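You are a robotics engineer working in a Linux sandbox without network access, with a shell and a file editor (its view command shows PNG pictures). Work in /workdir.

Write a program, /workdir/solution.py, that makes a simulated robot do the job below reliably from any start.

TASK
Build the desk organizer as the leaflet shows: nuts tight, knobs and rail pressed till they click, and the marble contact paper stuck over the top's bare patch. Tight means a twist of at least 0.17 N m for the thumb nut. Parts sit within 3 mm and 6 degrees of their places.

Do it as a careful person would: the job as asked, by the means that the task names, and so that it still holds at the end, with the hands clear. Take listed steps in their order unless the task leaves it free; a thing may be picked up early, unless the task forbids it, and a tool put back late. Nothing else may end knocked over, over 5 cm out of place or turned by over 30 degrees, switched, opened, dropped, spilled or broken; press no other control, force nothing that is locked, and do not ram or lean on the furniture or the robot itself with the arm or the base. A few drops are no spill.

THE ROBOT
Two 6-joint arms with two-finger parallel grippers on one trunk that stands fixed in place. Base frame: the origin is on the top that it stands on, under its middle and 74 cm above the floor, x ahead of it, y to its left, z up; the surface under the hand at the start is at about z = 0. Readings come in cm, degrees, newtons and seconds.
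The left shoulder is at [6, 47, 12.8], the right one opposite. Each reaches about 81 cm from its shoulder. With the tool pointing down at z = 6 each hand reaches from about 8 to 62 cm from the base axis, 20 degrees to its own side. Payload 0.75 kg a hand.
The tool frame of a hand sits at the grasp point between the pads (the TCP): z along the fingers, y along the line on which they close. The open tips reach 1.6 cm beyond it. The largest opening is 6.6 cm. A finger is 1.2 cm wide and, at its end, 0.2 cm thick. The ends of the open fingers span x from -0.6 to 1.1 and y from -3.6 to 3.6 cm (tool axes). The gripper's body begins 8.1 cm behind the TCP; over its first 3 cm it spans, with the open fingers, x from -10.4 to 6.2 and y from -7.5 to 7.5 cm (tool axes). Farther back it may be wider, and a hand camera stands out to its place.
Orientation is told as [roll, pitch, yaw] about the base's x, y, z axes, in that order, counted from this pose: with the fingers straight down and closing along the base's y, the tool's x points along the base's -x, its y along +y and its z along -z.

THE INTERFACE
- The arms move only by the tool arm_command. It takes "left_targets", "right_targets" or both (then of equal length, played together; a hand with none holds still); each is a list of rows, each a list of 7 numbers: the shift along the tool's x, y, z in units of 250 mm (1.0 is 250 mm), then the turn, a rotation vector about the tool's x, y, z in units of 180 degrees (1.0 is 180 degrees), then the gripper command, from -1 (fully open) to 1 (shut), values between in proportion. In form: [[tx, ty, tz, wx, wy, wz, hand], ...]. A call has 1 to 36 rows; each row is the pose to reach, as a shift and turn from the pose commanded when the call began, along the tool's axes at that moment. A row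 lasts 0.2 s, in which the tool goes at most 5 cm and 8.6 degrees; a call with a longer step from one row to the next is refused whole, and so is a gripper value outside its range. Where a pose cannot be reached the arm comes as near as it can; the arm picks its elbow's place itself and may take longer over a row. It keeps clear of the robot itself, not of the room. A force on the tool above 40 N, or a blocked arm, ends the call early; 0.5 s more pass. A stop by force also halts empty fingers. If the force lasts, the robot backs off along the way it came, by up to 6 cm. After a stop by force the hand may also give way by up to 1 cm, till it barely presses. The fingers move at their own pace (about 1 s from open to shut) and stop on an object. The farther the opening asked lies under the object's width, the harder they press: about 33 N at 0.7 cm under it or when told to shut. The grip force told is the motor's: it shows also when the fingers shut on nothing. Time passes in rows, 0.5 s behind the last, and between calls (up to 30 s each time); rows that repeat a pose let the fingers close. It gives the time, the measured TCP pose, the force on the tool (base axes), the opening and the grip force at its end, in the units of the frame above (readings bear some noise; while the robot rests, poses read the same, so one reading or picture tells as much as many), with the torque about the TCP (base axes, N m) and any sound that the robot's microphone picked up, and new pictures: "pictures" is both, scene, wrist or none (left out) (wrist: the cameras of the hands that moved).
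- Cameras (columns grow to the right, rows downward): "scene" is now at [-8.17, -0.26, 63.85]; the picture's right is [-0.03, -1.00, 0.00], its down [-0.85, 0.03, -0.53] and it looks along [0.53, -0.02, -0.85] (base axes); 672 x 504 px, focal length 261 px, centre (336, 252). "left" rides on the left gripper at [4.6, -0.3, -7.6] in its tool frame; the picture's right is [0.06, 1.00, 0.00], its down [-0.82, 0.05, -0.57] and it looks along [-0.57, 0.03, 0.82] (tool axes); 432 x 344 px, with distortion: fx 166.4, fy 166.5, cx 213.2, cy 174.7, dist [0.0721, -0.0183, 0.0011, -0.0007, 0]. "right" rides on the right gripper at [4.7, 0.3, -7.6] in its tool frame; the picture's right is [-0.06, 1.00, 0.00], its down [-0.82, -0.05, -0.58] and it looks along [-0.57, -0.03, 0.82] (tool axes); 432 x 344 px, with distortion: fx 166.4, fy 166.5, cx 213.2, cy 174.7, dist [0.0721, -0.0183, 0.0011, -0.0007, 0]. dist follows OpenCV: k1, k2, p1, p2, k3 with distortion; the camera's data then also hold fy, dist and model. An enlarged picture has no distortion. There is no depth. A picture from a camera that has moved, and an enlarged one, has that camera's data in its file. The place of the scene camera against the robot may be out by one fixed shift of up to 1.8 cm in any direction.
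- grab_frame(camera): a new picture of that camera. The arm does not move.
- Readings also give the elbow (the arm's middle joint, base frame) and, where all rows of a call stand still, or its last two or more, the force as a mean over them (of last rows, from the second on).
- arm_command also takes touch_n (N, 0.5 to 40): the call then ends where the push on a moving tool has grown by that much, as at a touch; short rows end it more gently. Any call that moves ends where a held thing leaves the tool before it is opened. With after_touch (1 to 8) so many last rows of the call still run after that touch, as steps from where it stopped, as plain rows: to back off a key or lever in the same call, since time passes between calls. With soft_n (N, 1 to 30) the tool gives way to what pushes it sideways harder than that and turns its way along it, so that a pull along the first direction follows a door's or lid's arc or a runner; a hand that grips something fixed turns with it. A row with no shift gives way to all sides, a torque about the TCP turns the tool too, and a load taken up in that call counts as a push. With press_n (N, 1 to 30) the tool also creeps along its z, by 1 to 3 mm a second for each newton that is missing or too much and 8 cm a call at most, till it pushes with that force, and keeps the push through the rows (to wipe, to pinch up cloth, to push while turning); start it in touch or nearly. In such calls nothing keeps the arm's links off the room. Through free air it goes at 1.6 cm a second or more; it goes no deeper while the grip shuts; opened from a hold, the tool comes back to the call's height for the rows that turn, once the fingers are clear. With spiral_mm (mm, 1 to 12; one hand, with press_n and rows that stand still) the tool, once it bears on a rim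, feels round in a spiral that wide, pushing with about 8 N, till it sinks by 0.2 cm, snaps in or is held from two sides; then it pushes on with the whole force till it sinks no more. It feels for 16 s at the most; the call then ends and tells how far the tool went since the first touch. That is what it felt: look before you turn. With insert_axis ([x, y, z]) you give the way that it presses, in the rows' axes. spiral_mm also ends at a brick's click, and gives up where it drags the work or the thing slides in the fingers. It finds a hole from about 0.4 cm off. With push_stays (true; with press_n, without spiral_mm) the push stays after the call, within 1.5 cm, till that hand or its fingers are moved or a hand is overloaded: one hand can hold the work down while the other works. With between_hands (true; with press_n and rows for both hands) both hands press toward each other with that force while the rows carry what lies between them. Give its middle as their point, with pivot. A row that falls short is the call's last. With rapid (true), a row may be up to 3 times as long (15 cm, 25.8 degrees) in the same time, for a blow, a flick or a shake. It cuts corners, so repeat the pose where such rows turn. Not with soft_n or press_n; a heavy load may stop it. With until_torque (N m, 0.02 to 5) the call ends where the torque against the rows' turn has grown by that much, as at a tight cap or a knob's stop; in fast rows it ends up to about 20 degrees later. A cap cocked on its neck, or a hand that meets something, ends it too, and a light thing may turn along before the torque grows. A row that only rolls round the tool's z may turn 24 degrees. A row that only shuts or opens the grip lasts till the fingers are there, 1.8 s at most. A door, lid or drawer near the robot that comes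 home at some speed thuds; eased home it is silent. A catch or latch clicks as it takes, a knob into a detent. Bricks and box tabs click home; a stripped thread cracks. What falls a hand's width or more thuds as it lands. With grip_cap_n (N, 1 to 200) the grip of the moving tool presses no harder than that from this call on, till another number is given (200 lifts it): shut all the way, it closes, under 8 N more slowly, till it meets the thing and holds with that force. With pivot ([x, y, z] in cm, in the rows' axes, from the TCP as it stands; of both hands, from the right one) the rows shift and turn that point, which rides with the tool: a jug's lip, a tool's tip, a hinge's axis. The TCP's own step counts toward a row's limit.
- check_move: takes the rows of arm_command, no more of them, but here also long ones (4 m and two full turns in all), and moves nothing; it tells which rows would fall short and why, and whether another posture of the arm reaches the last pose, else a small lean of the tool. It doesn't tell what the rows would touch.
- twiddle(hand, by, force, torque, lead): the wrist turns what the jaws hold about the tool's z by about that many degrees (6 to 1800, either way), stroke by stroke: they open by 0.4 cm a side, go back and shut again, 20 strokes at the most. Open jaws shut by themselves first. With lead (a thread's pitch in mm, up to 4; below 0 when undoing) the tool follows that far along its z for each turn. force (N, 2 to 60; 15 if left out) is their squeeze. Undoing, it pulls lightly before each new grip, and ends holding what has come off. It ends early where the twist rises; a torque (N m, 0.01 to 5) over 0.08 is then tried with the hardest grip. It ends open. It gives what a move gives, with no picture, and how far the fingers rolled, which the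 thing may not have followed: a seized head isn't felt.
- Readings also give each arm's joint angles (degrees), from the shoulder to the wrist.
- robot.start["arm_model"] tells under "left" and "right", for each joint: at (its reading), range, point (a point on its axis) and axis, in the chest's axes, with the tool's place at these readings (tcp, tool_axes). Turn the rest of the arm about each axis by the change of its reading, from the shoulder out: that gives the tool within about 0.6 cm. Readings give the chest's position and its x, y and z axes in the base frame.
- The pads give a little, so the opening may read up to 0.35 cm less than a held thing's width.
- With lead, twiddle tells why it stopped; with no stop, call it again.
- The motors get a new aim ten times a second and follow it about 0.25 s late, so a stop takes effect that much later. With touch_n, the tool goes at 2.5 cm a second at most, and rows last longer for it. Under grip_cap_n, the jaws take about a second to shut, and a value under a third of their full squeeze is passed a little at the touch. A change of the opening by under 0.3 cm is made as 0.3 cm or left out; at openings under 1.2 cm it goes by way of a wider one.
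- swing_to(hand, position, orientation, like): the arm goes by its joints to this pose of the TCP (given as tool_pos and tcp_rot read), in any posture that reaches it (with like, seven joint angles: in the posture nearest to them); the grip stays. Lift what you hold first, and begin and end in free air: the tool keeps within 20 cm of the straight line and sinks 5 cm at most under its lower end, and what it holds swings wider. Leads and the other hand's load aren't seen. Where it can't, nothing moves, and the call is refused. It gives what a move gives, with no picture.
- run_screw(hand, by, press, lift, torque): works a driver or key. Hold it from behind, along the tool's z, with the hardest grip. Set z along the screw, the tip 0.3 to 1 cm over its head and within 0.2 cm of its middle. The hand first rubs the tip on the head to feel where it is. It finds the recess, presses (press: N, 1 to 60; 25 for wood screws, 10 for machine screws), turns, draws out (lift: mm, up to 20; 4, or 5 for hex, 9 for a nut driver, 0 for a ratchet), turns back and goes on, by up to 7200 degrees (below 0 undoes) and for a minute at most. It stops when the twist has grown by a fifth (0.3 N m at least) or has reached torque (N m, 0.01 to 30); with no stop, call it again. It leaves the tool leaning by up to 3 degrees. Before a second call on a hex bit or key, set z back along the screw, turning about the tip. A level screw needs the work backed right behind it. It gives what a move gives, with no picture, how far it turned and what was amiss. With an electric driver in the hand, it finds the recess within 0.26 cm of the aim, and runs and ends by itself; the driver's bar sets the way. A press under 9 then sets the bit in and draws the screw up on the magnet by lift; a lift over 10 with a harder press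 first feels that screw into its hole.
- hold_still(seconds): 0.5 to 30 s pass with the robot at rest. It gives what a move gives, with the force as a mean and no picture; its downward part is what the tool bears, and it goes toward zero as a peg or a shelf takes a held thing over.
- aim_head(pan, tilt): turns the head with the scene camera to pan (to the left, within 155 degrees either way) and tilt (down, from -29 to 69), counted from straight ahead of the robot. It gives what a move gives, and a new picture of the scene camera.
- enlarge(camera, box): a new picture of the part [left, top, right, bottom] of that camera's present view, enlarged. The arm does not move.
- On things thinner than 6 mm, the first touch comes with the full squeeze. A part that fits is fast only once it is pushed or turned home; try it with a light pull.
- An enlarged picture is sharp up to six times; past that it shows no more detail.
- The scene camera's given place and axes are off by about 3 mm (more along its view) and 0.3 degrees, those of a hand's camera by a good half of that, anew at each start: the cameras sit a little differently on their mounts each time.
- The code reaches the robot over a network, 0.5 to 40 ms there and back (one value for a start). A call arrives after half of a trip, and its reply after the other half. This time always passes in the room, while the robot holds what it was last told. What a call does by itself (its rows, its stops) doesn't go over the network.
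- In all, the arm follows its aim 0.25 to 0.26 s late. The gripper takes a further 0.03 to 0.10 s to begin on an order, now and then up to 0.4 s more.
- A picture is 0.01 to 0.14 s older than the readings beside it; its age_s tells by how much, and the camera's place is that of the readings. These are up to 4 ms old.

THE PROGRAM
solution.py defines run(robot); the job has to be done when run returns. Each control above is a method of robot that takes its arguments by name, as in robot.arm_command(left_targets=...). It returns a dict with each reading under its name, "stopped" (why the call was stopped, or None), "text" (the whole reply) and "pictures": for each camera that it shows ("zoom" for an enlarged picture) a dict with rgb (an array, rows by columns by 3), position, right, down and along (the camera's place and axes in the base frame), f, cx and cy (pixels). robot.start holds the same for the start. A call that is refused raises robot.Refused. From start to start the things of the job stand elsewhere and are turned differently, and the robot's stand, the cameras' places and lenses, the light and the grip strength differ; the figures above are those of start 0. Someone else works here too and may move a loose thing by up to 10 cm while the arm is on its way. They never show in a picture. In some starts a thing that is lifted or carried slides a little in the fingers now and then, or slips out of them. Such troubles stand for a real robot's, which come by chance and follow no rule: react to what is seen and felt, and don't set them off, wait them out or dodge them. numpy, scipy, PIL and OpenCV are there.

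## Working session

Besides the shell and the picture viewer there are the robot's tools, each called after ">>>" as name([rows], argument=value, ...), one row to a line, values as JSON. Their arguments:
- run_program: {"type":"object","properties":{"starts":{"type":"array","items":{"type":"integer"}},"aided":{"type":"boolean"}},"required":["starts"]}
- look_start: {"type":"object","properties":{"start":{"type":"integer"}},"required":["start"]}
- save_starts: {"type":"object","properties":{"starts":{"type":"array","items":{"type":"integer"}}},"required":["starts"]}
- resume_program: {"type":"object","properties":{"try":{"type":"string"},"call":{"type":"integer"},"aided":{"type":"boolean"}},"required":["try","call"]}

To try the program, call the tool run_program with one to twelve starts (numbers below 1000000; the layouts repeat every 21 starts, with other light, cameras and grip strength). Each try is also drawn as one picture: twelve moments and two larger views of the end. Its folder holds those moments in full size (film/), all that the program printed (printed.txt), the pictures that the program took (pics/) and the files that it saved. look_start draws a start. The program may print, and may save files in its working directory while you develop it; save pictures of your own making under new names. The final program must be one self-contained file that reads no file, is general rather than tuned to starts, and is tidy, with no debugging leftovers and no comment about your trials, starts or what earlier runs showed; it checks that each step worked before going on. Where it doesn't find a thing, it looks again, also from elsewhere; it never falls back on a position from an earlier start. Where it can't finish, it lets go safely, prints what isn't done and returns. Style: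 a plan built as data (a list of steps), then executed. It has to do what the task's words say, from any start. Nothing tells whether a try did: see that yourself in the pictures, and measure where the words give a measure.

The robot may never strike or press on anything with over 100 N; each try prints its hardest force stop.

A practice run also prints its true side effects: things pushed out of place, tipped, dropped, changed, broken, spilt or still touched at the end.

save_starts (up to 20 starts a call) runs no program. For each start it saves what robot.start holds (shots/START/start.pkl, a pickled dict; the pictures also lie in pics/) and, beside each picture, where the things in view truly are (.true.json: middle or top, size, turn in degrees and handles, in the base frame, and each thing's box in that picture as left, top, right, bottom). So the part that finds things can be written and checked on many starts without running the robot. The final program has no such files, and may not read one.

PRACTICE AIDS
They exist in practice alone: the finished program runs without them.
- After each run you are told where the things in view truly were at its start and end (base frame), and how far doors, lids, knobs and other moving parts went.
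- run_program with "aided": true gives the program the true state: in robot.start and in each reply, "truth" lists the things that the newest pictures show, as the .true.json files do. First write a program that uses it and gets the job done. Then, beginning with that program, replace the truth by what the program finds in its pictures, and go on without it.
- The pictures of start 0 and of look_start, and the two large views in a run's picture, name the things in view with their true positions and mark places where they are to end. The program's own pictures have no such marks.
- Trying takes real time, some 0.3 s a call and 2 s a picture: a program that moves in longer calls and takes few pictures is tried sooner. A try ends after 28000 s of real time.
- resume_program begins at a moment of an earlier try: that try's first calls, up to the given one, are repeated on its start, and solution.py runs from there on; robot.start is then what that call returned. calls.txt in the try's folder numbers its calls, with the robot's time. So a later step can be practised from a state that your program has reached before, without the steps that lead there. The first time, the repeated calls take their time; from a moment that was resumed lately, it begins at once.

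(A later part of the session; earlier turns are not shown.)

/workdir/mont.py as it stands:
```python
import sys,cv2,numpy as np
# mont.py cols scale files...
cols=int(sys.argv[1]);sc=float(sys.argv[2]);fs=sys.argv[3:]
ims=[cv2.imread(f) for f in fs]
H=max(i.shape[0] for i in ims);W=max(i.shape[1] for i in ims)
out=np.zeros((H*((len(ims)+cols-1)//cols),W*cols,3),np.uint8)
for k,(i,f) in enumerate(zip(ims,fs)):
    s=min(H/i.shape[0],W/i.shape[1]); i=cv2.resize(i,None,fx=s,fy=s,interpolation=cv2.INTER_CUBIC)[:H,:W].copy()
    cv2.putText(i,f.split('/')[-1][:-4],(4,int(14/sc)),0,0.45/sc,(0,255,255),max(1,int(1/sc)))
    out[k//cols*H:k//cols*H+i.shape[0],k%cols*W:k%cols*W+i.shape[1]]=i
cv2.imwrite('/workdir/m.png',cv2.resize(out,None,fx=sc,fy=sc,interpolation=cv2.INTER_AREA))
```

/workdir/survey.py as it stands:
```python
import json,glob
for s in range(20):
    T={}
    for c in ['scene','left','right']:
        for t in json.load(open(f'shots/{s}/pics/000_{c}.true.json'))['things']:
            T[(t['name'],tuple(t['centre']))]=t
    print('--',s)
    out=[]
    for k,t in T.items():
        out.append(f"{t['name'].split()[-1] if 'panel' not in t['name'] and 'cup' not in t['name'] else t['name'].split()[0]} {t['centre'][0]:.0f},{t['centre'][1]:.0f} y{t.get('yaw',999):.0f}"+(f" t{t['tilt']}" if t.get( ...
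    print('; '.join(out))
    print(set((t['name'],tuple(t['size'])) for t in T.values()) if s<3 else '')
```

```bash
cd /workdir; cat src/d_arm.py src/e_shop.py
```

```text
from c_parts import *


# ----------------------------------------------------------------------------
# One arm: its calibration, its bulk, and moves that make up for sag and friction.
# ----------------------------------------------------------------------------

OPEN = 6.6
CORNERS = np.array(list(itertools.product((-1, 1), repeat=3)), float)
# A finger in sections: z, x from, x to, and its inner and outer face counted from the pad.
FINGER = np.array([[1.6, -0.2, 0.85, 0.0, 0.25], [0.6, -0.6, 1.1, 0.0, 0.6], [-1.5, -1.3, 1.5, 0.2, 1.5],
                   [-4.5, -2.6, 2.5, 0.4, 2.6], [-6.5, -3.4, 2.9, 0.4, 2.9], [-8.1, -2.6, 2.4, 0.4, 2.9]])
# The rest of the hand, as boxes from corner to corner: slide, camera, camera mount and wrist.
HAND_BOXES = np.array([[[-2.8, -7.5, -11.3], [3.0, 7.5, -8.1]], [[3.0, -1.4, -9.8], [6.2, 1.4, -7.2]],
                       [[-10.4, -2.6, -15.5], [-2.8, 2.6, -10.0]], [[-3.0, -2.8, -23.0], [2.8, 2.8, -11.3]]])


class Trouble(Exception):
    """A step did not go as meant."""


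def grid_points(low, high, spacing):
    """Points on the surface of a box."""
    lines = [np.linspace(a, b, int(np.ceil((b - a) / spacing)) + 1) for a, b in zip(low, high)]
    points = np.array(list(itertools.product(*lines)))
    return points[((points == low) | (points == high)).any(axis=1)]


def finger_points(opening, side, levels=FINGER[:, 0]):
    low, high, inner, outer = (np.interp(-levels, -FINGER[:, 0], FINGER[:, k]) for k in range(1, 5))
    return np.concatenate([np.column_stack([x, side * (opening / 2 + y), levels])
                           for x in (low, (low + high) / 2, high) for y in (inner, outer)])


HAND_POINTS = np.concatenate([grid_points(low, high, 3.0) for low, high in HAND_BOXES])


def hand_points(opening):
    levels = np.array([1.6, 0.9, 0.2, -0.6, -1.5, -2.5, -3.5, -5.0, -6.5])
    return np.concatenate([finger_points(opening, -1, levels), finger_points(opening, 1, levels), HAND_POINTS])


def beam(a, b, half_width):
    """The box around a link from a to b."""
    return frame((a + b) / 2, b - a, np.cross(EZ, b - a) + 1e-6), np.array([half_width, half_width, norm(b - a) / 2])


class Arm:
    # Unknowns of the calibration: joint offsets, shift and tilt of the arm's foot, pose of its camera.
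    SPREAD = np.array([1.2, 0.6, 0.5, 3.5, 2.5, 2.5, 0.25, 0.25, 0.25, 0.1, 0.1, 0.17, 0.17, 0.25, 0.17, 0.17, 0.17])
    # Degrees by which each joint trails its command: through friction, and per newton metre of weight.
    BAND = np.array([0.2, 0.55, 0.3, 0.08, 0.06, 0.27])
    GIVE = np.array([0.0, 0.16, 0.16, 0.7, 0.45, 0.0])
    REST = np.array([-20.0, -25.0, 92.0, 0.0, 110.0, 0.0])

    def __init__(self, robot, name):
        self.robot, self.name = robot, name
        start = robot.start
        self.kin = Kinematics(start["arm_model"][name], np.array(start["chest position"]))
        self.errors = np.zeros(len(self.SPREAD))
        self.held = None
        self.heard = ""
        self.read(start)
        self.mount = inv(self.kin.forward(self.q)) @ camera_pose(start["pictures"][name])
        self.opening = OPEN
        self.forget_aim()

    # -- where it is --

    def read(self, reply):
        axes = Rotation.from_euler("xyz", reply[self.name + "_tcp_rot"], degrees=True).as_matrix()
        self.q = np.array(reply[self.name + "_joint angles"], float)[Kinematics.JOINTS]
        finer = self.kin.nearest(pose(reply[self.name + "_tool_pos"], axes) @ TOOL_DOWN, self.q)
        if finer is not None and np.abs(finer - self.q).max() < 3:
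            self.q = finer
        self.width = reply[self.name + "_grip_width"]
        self.heard += " ".join(line for line in reply["text"].splitlines() if "click" in line or "thud" in line)
        self.tool = self.tool_at(self.q)
        if self.held:
            self.held.pose = self.tool @ self.held.grasp

    def foot(self, errors):
        return twist(np.append(errors[6:11], 0))

    def tool_at(self, q, errors=None):
        errors = self.errors if errors is None else errors
        return self.foot(errors) @ self.kin.forward(q + errors[:6])

    def camera_in_hand(self, errors=None):
        return self.mount @ twist((self.errors if errors is None else errors)[11:])

    def postures(self, T, margin=5.0):
        found = [q - self.errors[:6] for q in self.kin.postures(inv(self.foot(self.errors)) @ T, margin)]
        return [q for q in found if q[2] > 22 and self.kin.slack(q) > margin / 2]

    def solve(self, T, near):
        """The joint angles for a pose close to the posture near, or None."""
        found = [q for q in self.postures(T, 1.0) if np.abs(q - near).max() < 100]
        return min(found, key=lambda q: norm(q - near), default=None)

    def follow(self, poses, q):
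        """Joint angles along straight lines through the poses, or None where they cannot be reached."""
        path, last = [], self.tool_at(q)
        for T in poses:
            distance, angle = gap(last, T)
            count = int(max(distance / 2.5, angle / 8)) + 1
            for k in range(count):
                q = self.solve(blend(last, T, (k + 1) / count), q)
                if q is None:
                    return None
                path.append(q)
            last = T
        return path

    def links(self, q):
        _, points, _ = self.kin.chain(q + self.errors[:6])
        return [beam(points[1], points[2], 4.5), beam(points[2], points[3], 3.6)]

    def boxes(self):
        """The boxes that the arm fills now."""
        reach = self.width / 2 + 2.5
        corners = [*HAND_BOXES, [[-2.6, -reach, -8.1], [2.5, reach, -1.5]],
                   [[-1, 1.3 - reach, -1.5], [1.3, reach - 1.3, 1.6]]]
        return [(self.tool @ pose(np.mean(c, axis=0)), np.ptp(c, axis=0) / 2) for c in corners] + self.links(self.q)

    # -- moving --

    def sag(self, q):
        tool, points, axes = self.kin.chain(q)
        centres = np.array([(points[1] + 2 * points[2]) / 3, 0.4 * points[2] + 0.6 * points[3],
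                            points[3] + 9 * tool[:3, 2]])
        weights = np.array([7.8, 7.2, 7.4]) * (np.arange(6)[:, None] <= [1, 2, 4])
        levers = (weights[..., None] * (centres - points[:, None])).sum(axis=1) / 100
        return -self.GIVE * (axes[:, 0] * levers[:, 1] - axes[:, 1] * levers[:, 0])

    def forget_aim(self):
        """After a call that chose its own way, the last command is taken to be where the arm rests."""
        self.goal, self.side, self.bias = self.q.copy(), np.zeros(6), np.zeros(6)
        self.aim = self.kin.forward(self.q - self.sag(self.q))
        self.aim_known = False

    def send(self, aims, **options):
        """One call with these commanded poses as its rows."""
        grip = float(np.clip(1 - 2 * self.opening / OPEN, -1, 1))
        rows = [(twist_of(inv(self.aim) @ T) / [25, 25, 25, 180, 180, 180]).tolist() + [grip] for T in aims]
        reply = self.robot.arm_command(**{self.name + "_targets": rows}, **options)
        self.aim = aims[-1]
        self.read(reply)
        if reply["stopped"] or "press_n" in options:
            self.forget_aim()
        return reply

    def play(self, path, speed=22.0, rest=0, **options):
        """Runs through a list of joint angles at speed cm/s at most."""
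        aims, place = [], self.kin.forward(self.goal)
        path, lengths = np.array([self.goal, *path]), [0.0]
        for before, q in zip(path, path[1:]):
            last, place = place, self.kin.forward(q)
            distance, angle = gap(last, place)
            lengths.append(lengths[-1] + max(distance / (0.2 * speed), angle / 7.5, np.abs(q - before).max() / 10, 1e-6))
        for length in np.linspace(0, lengths[-1], int(lengths[-1]) + 2)[1:]:
            q = np.array([np.interp(length, lengths, column) for column in path.T])
            self.side = np.clip(self.side + (q - self.goal) / 0.03, -1, 1)
            self.bias *= np.exp(-np.abs(q - self.goal).max() / 30)
            self.goal = q
            last, aim = aims[-1] if aims else self.aim, self.kin.forward(q - self.sag(q) + self.BAND * self.side + self.bias)
            distance, angle = gap(last, aim)
            count = int(max(distance / 4.9, angle / 8.5)) + 1
            aims += [blend(last, aim, (k + 1) / count) for k in range(count)]
        aims += aims[-1:] * rest
        for first in range(0, len(aims), 36):
            reply = self.send(aims[first:first + 36], **options)
            if reply["stopped"] and not options:
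                raise Trouble(f"the {self.name} arm was stopped: {reply['stopped']}")
            if reply["stopped"]:
                break
        return reply

    def swing(self, q):
        aim = self.kin.forward(q - self.sag(q))
        angles = Rotation.from_matrix((aim @ TOOL_DOWN)[:3, :3]).as_euler("xyz", degrees=True)
        self.read(self.robot.swing_to(hand=self.name, position=aim[:3, 3].tolist(), orientation=angles.tolist(),
                                      like=np.insert(q, 2, 0).tolist()))
        self.forget_aim()
        self.goal, self.aim, self.aim_known = q.copy(), aim, True

    def move(self, *poses, speed=10.0, **options):
        """Goes in straight lines through the poses."""
        path = self.follow(poses, self.goal)
        if path is None:
            raise Trouble(f"the {self.name} arm does not reach that far")
        return self.play(path, speed, **options)

    def settle(self, T, point=(0, 0, 0), within=(0.05, 0.05, 0.1), tries=4):
        """Nudges the arm till a point of the tool is where the pose T puts it, within so much along the tool's axes."""
        weights = np.zeros((6, 6))
        weights[:3, :3] = T[:3, :3].T / np.reshape(within, (3, 1))
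        weights[3:, 3:] = np.eye(3) / 0.5
        for _ in range(tries):
            now = apply(self.tool, point)
            miss = weights @ np.concatenate([apply(T, point) - now, rotvec_of(T @ inv(self.tool))])
            if np.abs(miss).max() < 1:
                return
            jacobian = self.kin.jacobian(self.q + self.errors[:6])
            jacobian[:3] += np.radians(np.cross(jacobian[3:].T, now - self.tool[:3, 3])).T
            choices = []
            for moved in itertools.product((0, 1), (0, 1), (0, 1), (1,), (1,), (0, 1)):
                effect = weights @ jacobian * moved
                step = np.linalg.solve(effect.T @ effect + 0.3 * np.eye(6), effect.T @ miss)
                doubt = (0.03 + 0.3 * self.BAND * (step * self.side < 0)) * norm(effect, axis=0)
                choices.append((norm(miss - effect @ step) ** 2 + doubt @ doubt, step))
            self.bias = np.clip(self.bias + self.goal - self.q, -1.2, 1.2)
            self.goal = self.q.copy()
            self.play([self.q + min(choices, key=lambda choice: choice[0])[1]], rest=1)

    def grip(self, opening, **options):
        self.opening = opening
        self.send([self.aim] * 2, **options)
        return self.width
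from d_arm import *


# ----------------------------------------------------------------------------
# The desk as the program knows it: cameras, calibration, parts, and free ways between them.
# ----------------------------------------------------------------------------

def distances(points, boxes):
    """For each box, how far the nearest of the points is outside it."""
    places, halves = np.array([b[0] for b in boxes]), np.array([b[1] for b in boxes])
    over = np.abs((points - places[:, None, :3, 3]) @ places[:, :3, :3]) - halves[:, None]
    return (norm(np.maximum(over, 0), axis=2) + np.minimum(over.max(axis=2), 0)).min(axis=1)


def on_desk(x):
    return np.array([x[0], x[1], 0, 0, 0, x[2]])


def nudged(T, six):
    """A pose shifted and turned about its own origin, in the desk's axes."""
    return pose(T[:3, 3] + six[:3], rotation(six[3:]) @ T[:3, :3])


class Desk:
    SCENE_SPREAD = np.array([1.1, 1.1, 1.1, 0.3, 0.3, 0.3])

    def __init__(self, robot):
        self.robot = robot
        self.left, self.right = self.arms = Arm(robot, "left"), Arm(robot, "right")
        self.parts = []
        self.base = None
        self.scene = robot.start["pictures"]["scene"]
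        self.scene_errors = np.zeros(6)
        self.lenses = {arm.name: robot.start["pictures"][arm.name] for arm in self.arms}
        self.whites = {name: np.ones(3) for name in ("scene", "left", "right")}

    def other(self, arm):
        return self.right if arm is self.left else self.left

    def of_kind(self, *kinds):
        return [part for part in self.parts if part.kind in kinds]

    def set_base(self, place):
        self.base.pose = place
        for part in self.parts:
            if part.seat is not None:
                part.pose = place @ part.seat

    # -- pictures --

    def scene_pose(self, errors=None):
        return nudged(camera_pose(self.scene), self.scene_errors if errors is None else errors)

    def look(self, points, arm=None, border=1.0):
        """An enlarged picture of these points, from a hand's camera or else from the scene camera."""
        name, lens = (arm.name, self.lenses[arm.name]) if arm else ("scene", self.scene)
        camera = arm.tool @ arm.camera_in_hand() if arm else self.scene_pose()
        size = np.array(lens["rgb"].shape[1::-1], float)
        seen = apply(inv(camera), points)
        depth = np.maximum(seen[:, 2:], 2.0)
        low, high = (np.clip([lens["cx"], lens["cy"]] + lens["f"] * (seen[:, :2] + edge) / depth, 0, size)
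                     for edge in (-border, border))
        low, high = low.min(axis=0), high.max(axis=0)
        half = size / 2 * max(((high - low) / size).max(), 1 / 7)
        middle = np.clip((low + high) / 2, half, size - half)
        box = np.concatenate([middle - half, middle + half]).round().astype(int).tolist()
        view = View(self.robot.enlarge(camera=name, box=box)["pictures"]["zoom"], camera, self.whites[name])
        self.mask_arms(view, arm)
        return view

    def mask_arms(self, view, owner):
        view.masked = np.zeros(view.rgb.shape[:2], np.uint8)
        for arm in self.arms:
            levels = FINGER[:4 if arm is owner else None, 0]
            pieces = [apply(arm.tool, finger_points(arm.width, side, levels)) for side in (-1, 1)]
            if arm is not owner:
                boxes = arm.boxes()
                pieces += [apply(place, CORNERS * half) for place, half in boxes[:4] + boxes[6:]]
            for piece in pieces:
                seen = apply(inv(view.pose), piece)
                if seen[:, 2].min() > 1:
                    cv2.fillConvexPoly(view.masked, cv2.convexHull(view.pixels(seen).astype(np.int32)), 1)
        view.masked = cv2.dilate(view.masked, np.ones((7, 7), np.uint8))

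    def blocks(self, *but):
        return [box for part in self.parts if part not in but for box in part.shape.blocks(part.pose)]

    # -- calibration --

    def camera_for(self, numbers, arm, q):
        if arm is None:
            return self.scene_pose(numbers[34:40])
        errors = numbers[:17] if arm is self.left else numbers[17:34]
        return arm.camera_in_hand(errors) if q is None else arm.tool_at(q, errors) @ arm.camera_in_hand(errors)

    def adjust(self, records, base):
        """Fits the errors of both arms and all cameras to what the cameras saw of the base and the fingers."""
        spread = np.concatenate([Arm.SPREAD, Arm.SPREAD, self.SCENE_SPREAD, [3, 3, 3]])
        numbers = np.concatenate([self.left.errors, self.right.errors, self.scene_errors,
                                  (self.base.pose - base)[:2, 3], [wrap(yaw_of(self.base.pose) - yaw_of(base))]])

        def miss(record, numbers):
            arm, q, seen, weight = record
            place = np.eye(4) if arm and q is None else nudged(base, on_desk(numbers[40:]))
            return weight @ twist_of(inv(place @ seen) @ self.camera_for(numbers, arm, q))

        for round_ in range(3):
            information, pull = np.diag(spread ** -2.0), -numbers / spread ** 2
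            for record in records:
                now, jacobian = miss(record, numbers), np.zeros((6, len(numbers)))
                own = {self.left: range(17), self.right: range(17, 34), None: range(34, 40)}[record[0]]
                for k in [*own, 40, 41, 42]:
                    jacobian[:, k] = (miss(record, numbers + 1e-2 * np.eye(len(numbers))[k]) - now) / 1e-2
                trust = 1 / (1 + now @ now / 12) if round_ or record is not records[-1] else 1
                information += trust * jacobian.T @ jacobian
                pull -= trust * jacobian.T @ now
            numbers = numbers + np.linalg.solve(information, pull)
        self.left.errors, self.right.errors, self.scene_errors = numbers[:17], numbers[17:34], numbers[34:40]
        for arm in self.arms:
            arm.tool = arm.tool_at(arm.q)
        self.set_base(nudged(base, on_desk(numbers[40:])))
        return [float(norm(miss(record, numbers))) for record in records]

    def locate_camera(self, view, shape, place, spread, reach, blocks=()):
        """The camera's pose against a shape that it sees, a weight for errors in it, and the fit's support."""
        middle = apply(inv(view.pose) @ place, shape.rows[:, 0])
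        middle = middle[view.holds(view.pixels(middle), -40)].mean(axis=0)
        slid = best_shift(view, shape, place, reach, blocks, green if shape is self.base.shape else None)
        swivel = np.degrees(np.cross(unit(middle / middle[2] + np.append(slid / view.f, 0)), unit(middle)))
        sighting = Sighting(view, shape, lambda x: place, lambda x: view.pose @ twist(x), list(blocks))
        x, information = fit([sighting], spread, (20, 12, 8, 5, 3, 2), np.append(np.zeros(3), swivel))
        floor = np.diag(np.square([0.02, 0.02, 0.02, 0.06, 0.06, 0.1]))
        weight = np.linalg.cholesky(np.linalg.inv(np.linalg.inv(information + 1e-3 * np.eye(6)) + floor)).T
        return inv(place) @ view.pose @ twist(x), weight, sighting.support

    def viewpoints(self, arm):
        """Postures from which the hand's camera sees the base, as unlike each other as can be."""
        found = []
        for heading, tilt, spin, distance in itertools.product(range(0, 360, 45), (12, 32, 50), (0, 90, 180, 270), (13, 20)):
            T = turn(EZ, heading) @ turn(EY, tilt) @ turn(EZ, spin) @ TOOL_DOWN
            T = pose(apply(self.base.pose, [0, 0, DECK]), T) @ shift(-1, 0, -distance)
            found += [q for q in arm.postures(T, 12) if 25 < q[4] and abs(q[3]) < 60 and abs(q[5]) < 110
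                      and T[2, 3] > 11 and self.room(arm, [q]) > 3.5]
        scale = np.array([2, 1.5, 1, 1.5, 1.2, 0.5])
        chosen = [min(found, key=lambda q: norm((q - arm.q) * scale))]
        while len(chosen) < 6:
            chosen.append(max(found, key=lambda q: min(norm((q - c) * scale) for c in chosen)))
        tour = chosen[:1]
        for _ in range(5):
            tour.append(min((c for c in chosen if not any(c is t for t in tour)), key=lambda c: np.abs(c - tour[-1]).max()))
        return tour

    def calibrate(self):
        base, shape = self.base.pose, self.base.shape
        before = self.scene_pose()
        view = self.look(self.base.corners())
        records = [(None, None, *self.locate_camera(view, shape, base, [3] * 6, 10, self.blocks(self.base))[:2])]
        for arm in self.arms:
            for q in self.viewpoints(arm):
                self.travel(arm, q, rest=2)
                known = sum(record[0] is arm for record in records)
                if known == 0:
                    view = self.look(apply(arm.tool, FINGERS.rows[:, 0]), arm, 0.3)
                    view.pose, view.masked = arm.camera_in_hand(), None
                    records.append((arm, None, *self.locate_camera(view, FINGERS, np.eye(4), Arm.SPREAD[11:], 8)[:2]))
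                view = self.look(self.base.corners(), arm, 1.5)
                seen, weight, support = self.locate_camera(view, shape, self.base.pose, [1.5] * 3 + [5] * 3,
                                                           50 if known < 4 else 20, self.blocks(self.base))
                if support > 0.7:
                    records.append((arm, arm.q, seen, weight))
                    misses = self.adjust(records, base)
                    note('cal', arm.name, round(support, 2), np.round(misses, 1))
            self.travel(arm, Arm.REST)
        for part in self.parts:
            if part is not self.base:
                eye, ray = self.scene_pose()[:3, 3], (self.scene_pose() @ inv(before))[:3, :3] @ (part.pose - before)[:3, 3]
                part.pose = pose(eye + ray * (part.pose[2, 3] - eye[2]) / ray[2], part.pose)
        note('errors', self.left.errors, self.right.errors, self.scene_errors)

    # -- free ways --

    def fixtures(self):
        """The robot's own feet and the pole of its head."""
        feet = [(pose(arm.kin.shoulder * [1, 1, 0]), half) for arm in self.arms
                for half in (np.array([11.0, 11.0, 2.0]), np.array([7.5, 7.5, 16.0]))]
        return feet + [(shift(-10, 0, 0), np.array([2.5, 2.5, 70.0])), (shift(-8, 0, 0), np.array([7.0, 5.5, 5.0]))]

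    def obstacles(self, arm, but=(), partner=True):
        """The boxes that an arm has to keep off, and the part that each belongs to."""
        found = [(box, None) for box in self.fixtures() + (self.other(arm).boxes() if partner else [])]
        for part in self.parts:
            if part not in but and part is not arm.held:
                found += [(box, part) for box in part.shape.blocks(part.pose, 0.0)]
        return [box for box, _ in found], [owner for _, owner in found]

    def bulk(self, arm, path, opening=None, load=None):
        """Points all over the hand, its load and the forearm, along a path of joint angles."""
        local = hand_points(arm.width if opening is None else opening)
        if load is not None:
            local = np.concatenate([local, load])
        points = []
        for q in path:
            place, half = arm.links(q)[1]
            points += [apply(arm.tool_at(q), local), apply(place, FOREARM_POINTS * half)]
        return np.concatenate(points)

    def room(self, arm, path, opening=None, load=None, but=()):
        """The least distance from anything along a path of joint angles."""
        points = self.bulk(arm, path, opening, load)
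        low, high = points.min(axis=0), points.max(axis=0)
        boxes = [(place, half) for place, half in self.obstacles(arm, but)[0]
                 if norm(np.clip(place[:3, 3], low, high) - place[:3, 3]) < norm(half) + 5]
        return min(low[2], 5.0, *(distances(points, boxes) if boxes else ()))

    def travel(self, arm, q, opening=None, rest=0):
        """Takes the arm to a posture by its joints, over whatever is in between."""
        if not arm.aim_known:
            try:
                arm.swing(arm.q)
            except self.robot.Refused:
                pass
        if opening is not None:
            arm.opening = opening
        widest = max(arm.width, arm.opening)
        load = arm.held.corners(arm.held.grasp) if arm.held else None
        start = arm.goal
        count = int(max(np.abs(q - start).max() / 6, gap(arm.tool, arm.tool_at(q))[0] / 2.5)) + 1
        shares = np.linspace(0, 1, count + 1)[:, None]
        straight = start + shares * (q - start)
        ends = [min(self.room(arm, [end], widest, load), 3.0) - 0.3 for end in (start, q)]
        places = np.array([arm.tool_at(p)[:3, 3] for p in straight])
        wanted = np.minimum(2.7, np.minimum(ends[0] + 0.2 * norm(places - places[0], axis=1),
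                                            ends[1] + 0.2 * norm(places - places[-1], axis=1)))
        raises = np.zeros(count + 1)
        for k in range(1, count):
            while self.room(arm, [straight[k] - raises[k] * np.eye(6)[1]], widest, load) < wanted[k]:
                raises[k] += 3
                if raises[k] > 45:
                    raise Trouble(f"the {arm.name} arm finds no free way")
        steps = np.abs(np.arange(count + 1) - np.arange(count + 1)[:, None])
        raises = (raises - 2.5 * np.maximum(steps - 1, 0)).max(axis=1)
        arm.play([*(straight - raises[:, None] * np.eye(6)[1]), q], rest=rest)
        if np.abs(arm.q - q).max() > 6:
            note('posture missed', arm.q, q)
            arm.swing(q)


FOREARM_POINTS = np.array([[x, y, z] for x, y in ((1, 0), (-1, 0), (0, 1), (0, -1)) for z in np.linspace(-0.6, 1, 7)])


def note(*words):
    print(*(np.round(w, 2) if isinstance(w, (np.ndarray, float)) else w for w in words))
```

```bash
cd /workdir; python3 survey.py; cat dev/util.py; cat solution.py
```

```text
-- 0
base 32,1 y-87; upright 27,40 y-81; upright 29,28 y-81; upright 33,35 y-81; back 38,35 y-81; top 42,36 y-81; drawer 48,-29 y103; drawer 32,-45 y-179; tall 16,-27 y-104; short 9,-8 y-84; paper 36,-27 y-98; nut 22,-8 y173; nut 63,-27 y103; knob 53,30 y25; knob 19,10 y72; rail 49,-5 y46
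{('brass rail', (15.1, 1.1, 4.1)), ('marble contact paper', (15.6, 7.4, 0.0)), ('organizer base', (31.0, 12.0, 8.4)), ('short cup', (4.4, 4.4, 4.5)), ('drawer knob', (1.8, 1.8, 2.6)), ('little drawer', (7.0, 4.7, 9.7)), ('thumb nut', (2.5, 2.5, 2.1)), ('short upright', (9.4, 0.8, 5.6)), ('back panel', (16.8, 0.4, 5.6)), ('top panel', (22.8, 11.6, 0.8)), ('tall cup', (4.4, 4.4, 9.0))}
-- 1
base 23,3 y-12; upright 24,39 y-82; upright 26,26 y-82; upright 30,33 y-82; back 34,34 y-82; top 39,35 y-82; drawer 57,-36 y-36; drawer 49,-17 y100; tall 14,-23 y164; short 30,-42 y-7; paper 37,-23 y-96; nut 20,-43 y21; nut 39,-42 y145; knob 20,-16 y-84; knob 25,17 y-5; rail 50,24 y96
{('brass rail', (15.1, 1.1, 4.1)), ('marble contact paper', (15.6, 7.4, 0.0)), ('organizer base', (31.0, 12.0, 8.4)), ('short cup', (4.4, 4.4, 4.5)), ('drawer knob', (1.8, 1.8, 2.6)), ('little drawer', (7.0, 4.7, 9.7)), ('thumb nut', (2.5, 2.5, 2.1)), ('short upright', (9.4, 0.8, 5.6)), ('back panel', (16.8, 0.4, 5.6)), ('top panel', (22.8, 11.6, 0.8)), ('tall cup', (4.4, 4.4, 9.0))}
-- 2
base 27,2 y-90; upright 18,37 y-83; upright 20,25 y-83; upright 23,32 y-83; back 28,32 y-83; top 32,33 y-83; drawer 46,-18 y-75; drawer 20,-21 y-77; tall 32,-50 y-60; short 10,-0 y20; paper 34,-26 y-89; nut 16,1 y-42; nut 21,-31 y140; knob 48,10 y-152; knob 49,-29 y-32; rail 42,12 y131 t95
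{('brass rail', (15.1, 1.1, 4.1)), ('marble contact paper', (15.6, 7.4, 0.0)), ('organizer base', (31.0, 12.0, 8.4)), ('short cup', (4.4, 4.4, 4.5)), ('drawer knob', (1.8, 1.8, 2.6)), ('little drawer', (7.0, 4.7, 9.7)), ('thumb nut', (2.5, 2.5, 2.1)), ('short upright', (9.4, 0.8, 5.6)), ('back panel', (16.8, 0.4, 5.6)), ('top panel', (22.8, 11.6, 0.8)), ('tall cup', (4.4, 4.4, 9.0))}
-- 3
base 32,-2 y-88; upright 19,37 y-106; upright 16,25 y-106; upright 22,30 y-106; back 27,29 y-106; top 31,27 y-106; drawer 55,-22 y141; drawer 20,-41 y102; tall 35,-53 y68; short 19,-14 y-174; paper 27,-34 y-93; nut 48,-18 y-2; nut 43,-16 y-92; knob 47,33 y178; knob 48,26 y138; rail 45,-2 y-91

-- 4
base 32,-11 y-90; upright 15,26 y-66; upright 20,15 y-66; upright 21,22 y-66; back 26,24 y-66; top 30,26 y-66; drawer 48,-34 y77; drawer 49,-47 y-143; tall 36,-54 y13; short 20,0 y36; paper 36,-37 y-92; nut 26,-42 y-57; nut 18,-11 y89; knob 51,10 y-81; rail 54,-5 y-84; block 37,-37 y-92

-- 5
base 32,-10 y-95; upright 22,32 y-95; upright 21,20 y-95; upright 26,26 y-95; back 31,25 y-95; top 35,25 y-95; drawer 57,-35 y53; drawer 17,-33 y-77; tall 30,-37 y86; short 23,-46 y-174; paper 41,-38 y-88; nut 25,-31 y119; nut 7,-16 y-3; knob 18,-17 y42; knob 22,-10 y-17; rail 52,-14 y79 t95

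-- 6
base 32,-6 y94; upright 25,32 y-85; upright 26,19 y-85; upright 30,26 y-85; back 34,26 y-85; top 39,27 y-85; drawer 48,-29 y-50; drawer 60,-40 y-4; tall 23,-47 y-151; short 48,-49 y6; paper 37,-33 y-95; nut 38,-46 y144; nut 26,-32 y9; knob 44,14 y-84; knob 53,-4 y74; rail 19,-4 y69

-- 7
base 28,-2 y-91; upright 13,33 y-82; upright 15,20 y-82; upright 19,27 y-82; back 23,28 y-82; top 28,29 y-82; drawer 40,-25 y176; drawer 32,-53 y-168; tall 50,-42 y133; short 2,-29 y-15; paper 25,-34 y-102; nut 19,-32 y152; knob 45,32 y-103; knob 43,-34 y-152; rail 13,-15 y152; bag 38,58 y999

-- 8
base 33,0 y-94; upright 36,42 y-114; upright 30,31 y-114; upright 37,35 y-114; back 41,33 y-114; top 46,31 y-114; drawer 45,-15 y96; drawer 59,-38 y-40; tall 61,-24 y-94; short 28,-42 y-17; paper 31,-28 y-62; nut 17,1 y66; nut 39,-42 y127; knob 22,22 y115; knob 22,-3 y79; rail 51,-2 y-115

-- 9
base 25,4 y-106; upright 34,42 y-91; upright 34,30 y-91; upright 39,36 y-91; back 43,36 y-91; top 48,36 y-91; drawer 59,-30 y-61; drawer 40,-44 y-179; tall 32,-45 y-122; short 32,-26 y83; paper 44,-26 y-87; nut 22,-23 y73; nut 16,-25 y141; knob 52,-3 y137; knob 54,24 y43; rail 46,17 y176

-- 10
base 30,1 y-89; upright 27,43 y-110; upright 23,31 y-110; upright 29,35 y-110; back 33,34 y-110; top 38,32 y-110; drawer 52,-19 y-82; drawer 63,-34 y-1; tall 20,-24 y-145; short 14,4 y60; paper 38,-26 y-86; nut 32,-29 y39; nut 51,-48 y111; knob 41,-7 y60; knob 45,-9 y-16; rail 43,13 y64 t95

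-- 11
base 17,11 y-90; upright 33,36 y-76; upright 36,24 y-76; upright 39,31 y-76; back 44,32 y-76; top 48,33 y-76; drawer 50,-32 y-9; drawer 49,-11 y1; tall 58,-20 y-169; short 40,-14 y83; paper 38,-29 y-90; nut 32,-23 y165; nut 38,-41 y159; knob 50,-16 y-141; knob 40,-7 y155; rail 38,11 y144 t95

-- 12
base 34,4 y-90; upright 20,42 y-88; upright 20,30 y-88; upright 25,36 y-88; back 30,36 y-88; top 34,37 y-88; drawer 50,-17 y-56; drawer 46,-40 y-178; tall 17,-27 y28; short 15,5 y104; paper 38,-28 y-87; nut 26,-28 y119; nut 22,-16 y145; knob 53,-1 y-83; knob 52,16 y4; rail 50,2 y-100

-- 13
base 28,2 y-90; upright 32,40 y-98; upright 30,27 y-98; upright 36,33 y-98; back 40,32 y-98; top 45,32 y-98; drawer 38,-43 y107; drawer 58,-22 y-156; tall 19,-28 y-131; short 23,-45 y3; paper 39,-29 y-81; nut 27,-18 y-162; nut 21,-36 y21; knob 45,-9 y-157; knob 43,-14 y177; rail 47,1 y-115

-- 14
base 31,-4 y-90; upright 16,35 y-88; upright 17,23 y-88; upright 21,29 y-88; back 26,29 y-88; top 30,30 y-88; drawer 58,-34 y-129; drawer 32,-53 y53; tall 19,-47 y14; short 18,-9 y51; paper 40,-32 y-74; nut 28,-38 y-134; nut 25,-31 y79; knob 50,-29 y179; knob 19,8 y-71; rail 46,11 y-35

-- 15
base 26,-4 y-90; upright 21,32 y-81; upright 23,19 y-81; upright 26,26 y-81; back 31,27 y-81; top 35,28 y-81; drawer 10,-23 y-147; drawer 36,-50 y-129; tall 20,-32 y-31; short 26,-24 y-174; paper 38,-29 y-98; nut 25,-51 y3; nut 11,-1 y-110; knob 49,-10 y103; knob 36,1 y-132; rail 42,10 y164

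-- 16
base 23,1 y86; upright 26,41 y-85; upright 28,28 y-85; upright 32,35 y-85; back 36,35 y-85; top 41,36 y-85; drawer 38,-15 y-38; drawer 44,-41 y155; tall 1,-13 y65; short 11,-8 y89; paper 26,-31 y-75; nut 19,-46 y-43; nut 44,-31 y135; knob 36,-27 y156; knob 19,-21 y-148; rail 40,12 y-90

-- 17
base 21,0 y102; upright 23,40 y-90; upright 23,27 y-90; upright 28,34 y-90; back 32,34 y-90; top 37,34 y-90; drawer 53,-32 y-79; drawer 21,-43 y-60; tall 6,-23 y43; short 27,-30 y-140; paper 40,-28 y-108; nut 35,-49 y-122; nut 46,-14 y52; knob 41,-14 y90; knob 47,15 y41; rail 40,0 y92

-- 18
base 23,6 y-129; upright 26,42 y-92; upright 26,30 y-92; upright 30,36 y-92; back 35,36 y-92; top 40,36 y-92; drawer 25,-31 y100; drawer 54,-37 y-28; tall 60,-27 y-174; short 32,-42 y102; paper 35,-28 y-103; nut 16,-16 y-44; nut 17,-31 y-158; knob 49,28 y-61; knob 17,-22 y133; rail 49,-20 y131

-- 19
base 32,1 y-91; upright 30,37 y-91; upright 30,24 y-91; upright 34,31 y-91; back 39,30 y-91; top 44,30 y-91; drawer 16,-30 y-153; drawer 65,-37 y-175; tall 54,-33 y-44; short 48,-12 y-142; paper 39,-27 y-75; nut 29,-23 y-126; nut 25,-32 y-1; knob 25,30 y-50; knob 54,12 y-175; rail 16,3 y-105

import sys,pickle,json,glob,os;sys.path.insert(0,'/workdir/src')
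from e_shop import *
np.set_printoptions(precision=3,suppress=True,linewidth=200)
def tool(r,h): return pose(r[h+'_tool_pos'],Rotation.from_euler('xyz',r[h+'_tcp_rot'],degrees=True).as_matrix())@TOOL_DOWN
def draw(ss,x,sc=1,im=None,gain=1):
    v=ss[0].view
    if im is None: im=cv2.resize(np.clip(v.rgb[...,::-1]*float(gain),0,255).astype(np.uint8),None,fx=sc,fy=sc,interpolation=cv2.INTER_CUBIC).copy()
    for s in ss:
        if not s.count: continue
        uv=(v.pixels(apply(s.relative(x),s.points))+.5)*sc-.5
        for p,t in zip(uv,s.trust): cv2.circle(im,tuple(int(round(a*16)) for a in p),12,(255,255,0) if t>.4 else (0,0,255),-1,cv2.LINE_AA,4)
    return im
def mont(ims,cols,W=None,fn='/workdir/m.png'):
    W=W or 1344//cols; H=int(W*.78)
    out=np.zeros((H*((len(ims)+cols-1)//cols),W*cols,3),np.uint8)
    for k,i in enumerate(ims):
        s=min(H/i.shape[0],W/i.shape[1]); i=cv2.resize(i,None,fx=s,fy=s,interpolation=cv2.INTER_AREA if s<1 else cv2.INTER_CUBIC)[:H,:W]
        out[k//cols*H:k//cols*H+i.shape[0],k%cols*W:k%cols*W+i.shape[1]]=i
    cv2.imwrite(fn,out)
def label(im,t):
    im=np.ascontiguousarray(im);s=im.shape[1]/600
    cv2.putText(im,t,(4,int(22*s)),0,0.7*s,(0,0,0),4);cv2.putText(im,t,(4,int(22*s)),0,0.7*s,(0,255,255),2 if s>.8 else 1);return im
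import sys,pickle,time,os
sys.path.insert(0,'/workdir/dev')
from util import *
LOG=[]
def rpy(T): return [float(v) for v in Rotation.from_matrix((T@TOOL_DOWN)[:3,:3]).as_euler('xyz',degrees=True)]
def run(robot):
    def call(name,tag=None,**k):
        try: r=getattr(robot,name)(**k)
        except robot.Refused as e:
            print('refused',name,tag,e); return None
        LOG.append((name,tag,k,r,0)); return r
    S=robot.start; start=int(os.getcwd().split('start')[-1])
    LOG.append(('start',None,{},S,0))
    tr=lambda n:[t for t in S['truth'] if t['name']==n]
    B=tr('organizer base')[0]; c=np.array(B['centre']); c[2]=1
    K={h:Kinematics(S['arm_model'][h],np.array([0,0,12.8])) for h in('left','right')}
    M={h:inv(tool(S,h))@camera_pose(S['pictures'][h]) for h in K}
    def swing(h,q,tag=None):
        T=K[h].forward(np.array(q,float)); q=[float(v) for v in q]
        return call('swing_to',tag,hand=h,position=T[:3,3].tolist(),orientation=rpy(T),like=q[:2]+[0]+q[2:])
    HOME=[-20,-25,92,0,110,0]
    for h in K: swing(h,HOME)
    rng=np.random.default_rng(start)
    def szoom(X,w,tag):
        u,v=SV.project(np.array(X,float)); call('enlarge',tag,camera='scene',box=[u-w/2,v-w*.375,u+w/2,v+w*.375])
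    p=call('aim_head',pan=0,tilt=55)['pictures']['scene']; SV=View(p,camera_pose(p))
    szoom(c+[0,0,1],SV.f*.55,'base')
    if start==12:
        q0={'left':np.array([55,25,70,0,85,20.]),'right':np.array([10,0,100,20,70,20.])}
        cur={}
        for h in K: swing(h,q0[h]); cur[h]=K[h].forward(q0[h])
        d=0
        for st in [.04]*8+[.15]*6+[-.15]*10+[-.04]*10+[.15]*8+[.04]*10+[2,-2,2,-2,1.2,-1.2,1.2,.3,.3,-1.4,-.3,-.3]:
            d+=st; rows={}
            for h in K:
                T=K[h].forward(q0[h]+d); x=twist_of(inv(cur[h])@T); cur[h]=T
                rows[h+'_targets']=[(x/[25,25,25,180,180,180]).tolist()+[-1]]
            call('arm_command',('step',{h:q0[h]+d for h in K}),**rows)
        # gripper portraits
        swing('right',HOME)
        for roll in (0,90,180):
            T=frame([30,0,30],[0,-1,0],[.6,0,.8] if roll==0 else [.8,0,-.6] if roll==90 else [-.6,0,-.8])
            swing('left',K['left'].postures(T,2)[0])
            szoom([30,10,30],SV.f*.75,'grip')
            if roll!=90:
                call('arm_command',left_targets=[[0]*6+[1]]);szoom([30,10,30],SV.f*.75,'grip')
                szoom([30,2,30],SV.f*.25,'grip')
                call('enlarge','shut',camera='left',box=[0,0,432,344])
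                call('arm_command',left_targets=[[0]*6+[-1]])
            else: szoom([30,2,30],SV.f*.25,'grip')
    elif start==0:
        for name,h,dist in (('thumb nut','right',16),('drawer knob','left',16),('brass rail','left',22),('marble contact paper','right',24),('little drawer','right',22),('short upright','left',26),('short cup','left',20)):
            t=min(tr(name),key=lambda t:np.hypot(t['centre'][0]-25,t['centre'][1]));X=np.array(t['centre']);n=0;az0=[]
            for _ in range(4000):
                az=rng.uniform(0,360);el=rng.uniform(25,45) if dist<20 else rng.uniform(30,55)
                if any(abs(wrap(az-a))<45 for a in az0): continue
                z=-(turn(EZ,az)@turn(EY,-el))[:3,0]
                T=frame([0,0,0],z,np.cross(z,-EZ)); T[:3,3]=X-z*(dist+5)-T[:3,:3]@M[h][:3,3]
                qs=K[h].postures(T,5)
                if not qs or T[2,3]<(9 if abs(T[1,3])<12 and dist<20 and abs(z[1])<.4 and z[0]>0 else 14) or not 5<apply(T,[0,0,-22])[0]<52: continue
                if swing(h,qs[0]):
                    call('enlarge',name,camera=h,box=[213-75,0,213+75,120] if dist>=20 else [213-45,25,213+45,97]);n+=1;az0.append(az)
                if n==3: break
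            swing(h,HOME)
    else:
        for h in K:
            n=0
            while n<20:
                tilt=rng.uniform(0,25) if n<12 else rng.uniform(30,70)
                T=turn(EZ,rng.uniform(0,360))@turn(EY,tilt)@turn(EZ,rng.uniform(0,360))@TOOL_DOWN
                T[:3,3]=c+[0,rng.uniform(-6,6),0]-T[:3,:3]@np.array([rng.uniform(-2,1),0,rng.uniform(11,22)])
                qs=K[h].postures(T,5)
                if not qs or T[2,3]<12 or min(apply(T,[[x,y,-8] for x in(-10.4,6.2) for y in(-7.5,7.5)])[:,2])<15 or not 5<apply(T,[0,0,-22])[0]<52: continue
                n+=1
                if swing(h,qs[0],('cal',qs[0])):
                    call('hold_still',seconds=0.5)
                    call('enlarge','cal',camera=h,box=[66,0,366,238])
            swing(h,HOME)
    pickle.dump(LOG,open('log.pkl','wb'))
```

View /workdir/start0/pics/000_scene.png

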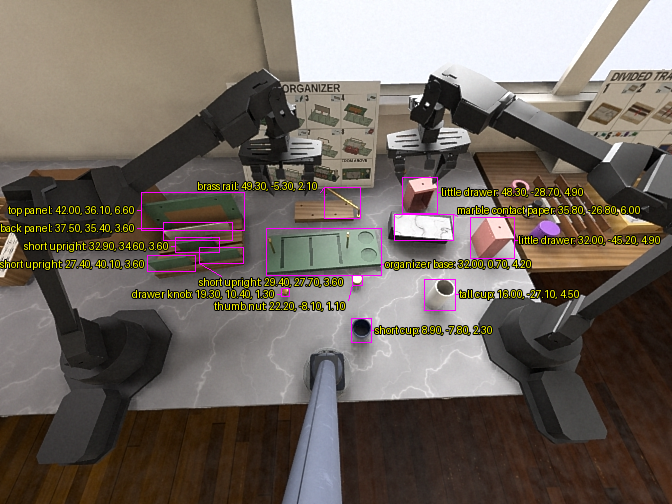

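```bash
cd /workdir; ls runs/003_start0 runs/003_start0/pics runs/004_start0/pics | head -80; cat runs/003_start0/calls.txt | head -40; cat shots/0/pics/000_scene.true.json | head -60
```

```text
runs/003_start0:
calls.txt
film
film.png
pics
printed.txt
solution.py

runs/003_start0/pics:
000_left.json
000_left.png
000_right.json
000_right.png
000_scene.json
000_scene.png
003_scene.json
003_scene.png
004_zoom.json
004_zoom.png
005_zoom.json
005_zoom.png
006_zoom.json
006_zoom.png
007_zoom.json
007_zoom.png
008_zoom.json
008_zoom.png

runs/004_start0/pics:
000_left.json
000_left.png
000_right.json
000_right.png
000_scene.json
000_scene.png
003_scene.json
003_scene.png
004_zoom.json
004_zoom.png
005_zoom.json
005_zoom.png
006_zoom.json
006_zoom.png
007_zoom.json
007_zoom.png
008_zoom.json
008_zoom.png
009_zoom.json
009_zoom.png
010_zoom.json
010_zoom.png
011_zoom.json
011_zoom.png
013_left.json
013_left.png
014_scene.json
014_scene.png
015_zoom.json
015_zoom.png
016_zoom.json
016_zoom.png
1 2.0 s swing_to
2 3.7 s swing_to
3 5.0 s aim_head
4 5.0 s enlarge
5 5.0 s enlarge
6 5.1 s enlarge
7 5.1 s enlarge
8 5.2 s enlarge
{"time_s": 0.0, "things": [{"name": "organizer base", "centre": [32.0, 0.7, 4.2], "size": [31.0, 12.0, 8.4], "yaw": -87.0, "tilt": 0, "foot_top_z": [0.0, 8.4], "box": [266, 228, 381, 275]}, {"name": "short upright", "centre": [27.4, 40.1, 3.6], "size": [9.4, 0.8, 5.6], "yaw": -81.0, "tilt": 0, "foot_top_z": [0.8, 6.4], "box": [147, 255, 195, 271]}, {"name": "short upright", "centre": [29.4, 27.7, 3.6], "size": [9.4, 0.8, 5.6], "yaw": -81.0, "tilt": 0, "foot_top_z": [0.8, 6.4], "box": [199, 247, 243, 263]}, {"name": "short upright", "centre": [32.9, 34.6, 3.6], "size": [9.4, 0.8, 5.6], "yaw": -81.0, "tilt": 0, "foot_top_z": [0.8, 6.4], "box": [175, 237, 219, 252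]}, {"name": "back panel", "centre": [37.5, 35.4, 3.6], "size": [16.8, 0.4, 5.6], "yaw": -81.0, "tilt": 0, "foot_top_z": [0.8, 6.4], "box": [163, 222, 232, 240]}, {"name": "top panel", "centre": [42.0, 36.1, 6.6], "size": [22.8, 11.6, 0.8], "yaw": -81.0, "tilt": 90, "foot_top_z": [0.8, 12.4], "box": [141, 192, 244, 230]}, {"name": "little drawer", "centre": [48.3, -28.7, 4.9], "size": [7.0, 4.7, 9.7], "yaw": 103.0, "tilt": 0, "foot_top_z": [0.0, 9.7], "box": [402, 177, 437, 213]}, {"name": "little drawer", "centre": [32.0, -45.2, 4.9], "size": [7.0, 4.7, 9.7], "yaw": -179.0, "tilt": 0, "foot_top_z": [0.0, 9.7], "box": [470, 217, 514, 258]}, {"name": "tall cup", "centre": [16.0, -27.1, 4.5], "size": [4.4, 4.4, 9.0], "yaw": -104.0, "tilt": 0, "foot_top_z": [0.0, 9.0], "box": [424, 279, 455, 310]}, {"name": "short cup", "centre": [8.9, -7.8, 2.3], "size": [4.4, 4.4, 4.5], "yaw": -84.0, "tilt": 0, "foot_top_z": [0.0, 4.5], "box": [351, 318, 371, 342]}, {"name": "marble contact paper", "centre": [35.8, -26.8, 6.0], "size": [15.6, 7.4, 0.0], "yaw": -98.0, "tilt": 0, "foot_top_z": [6.0, 6.1], "box": [394, 214, 453, 240]}, {"name": "thumb nut", "centre": [22.2, -8.1, 1.1], "size": [2.5, 2.5, 2.1], "yaw": 173.0, "tilt": 0, "foot_top_z": [0.0, 2.1], "box": [352, 275, 362, 285]}, {"name": "thumb nut", "centre": [63.0, -26.9, 1.1], "size": [2.5, 2.5, 2.1], "yaw": 103.0, "tilt": 0, "foot_top_z": [0.0, 2.1]}, {"name": "drawer knob", "centre": [53.0, 30.0, 1.3], "size": [1.8, 1.8, 2.6], "yaw": 25.0, "tilt": 0, "foot_top_z": [0.0, 2.6]}, {"name": "drawer knob", "centre": [19.3, 10.4, 1.3], "size": [1.8, 1.8, 2.6], "yaw": 72.0, "tilt": 0, "foot_top_z": [0.0, 2.6], "box": [281, 288, 289, 296]}, {"name": "brass rail", "centre": [49.3, -5.3, 2.1], "size": [15.1, 1.1, 4.1], "yaw": 46.0, "tilt":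 0, "foot_top_z": [0.0, 4.1], "box": [324, 187, 360, 218]}]}
```

```bash
cd /workdir; python3 mont.py 2 1 runs/003_start0/pics/003_scene.png runs/003_start0/pics/004_zoom.png runs/003_start0/pics/005_zoom.png runs/003_start0/pics/006_zoom.png; cp m.png m1.png; python3 mont.py 3 0.66 runs/004_start0/pics/00[4-9]_zoom.png runs/004_start0/pics/01[0156]_zoom.png; cp m.png m2.png
```

```text
(no output)
```

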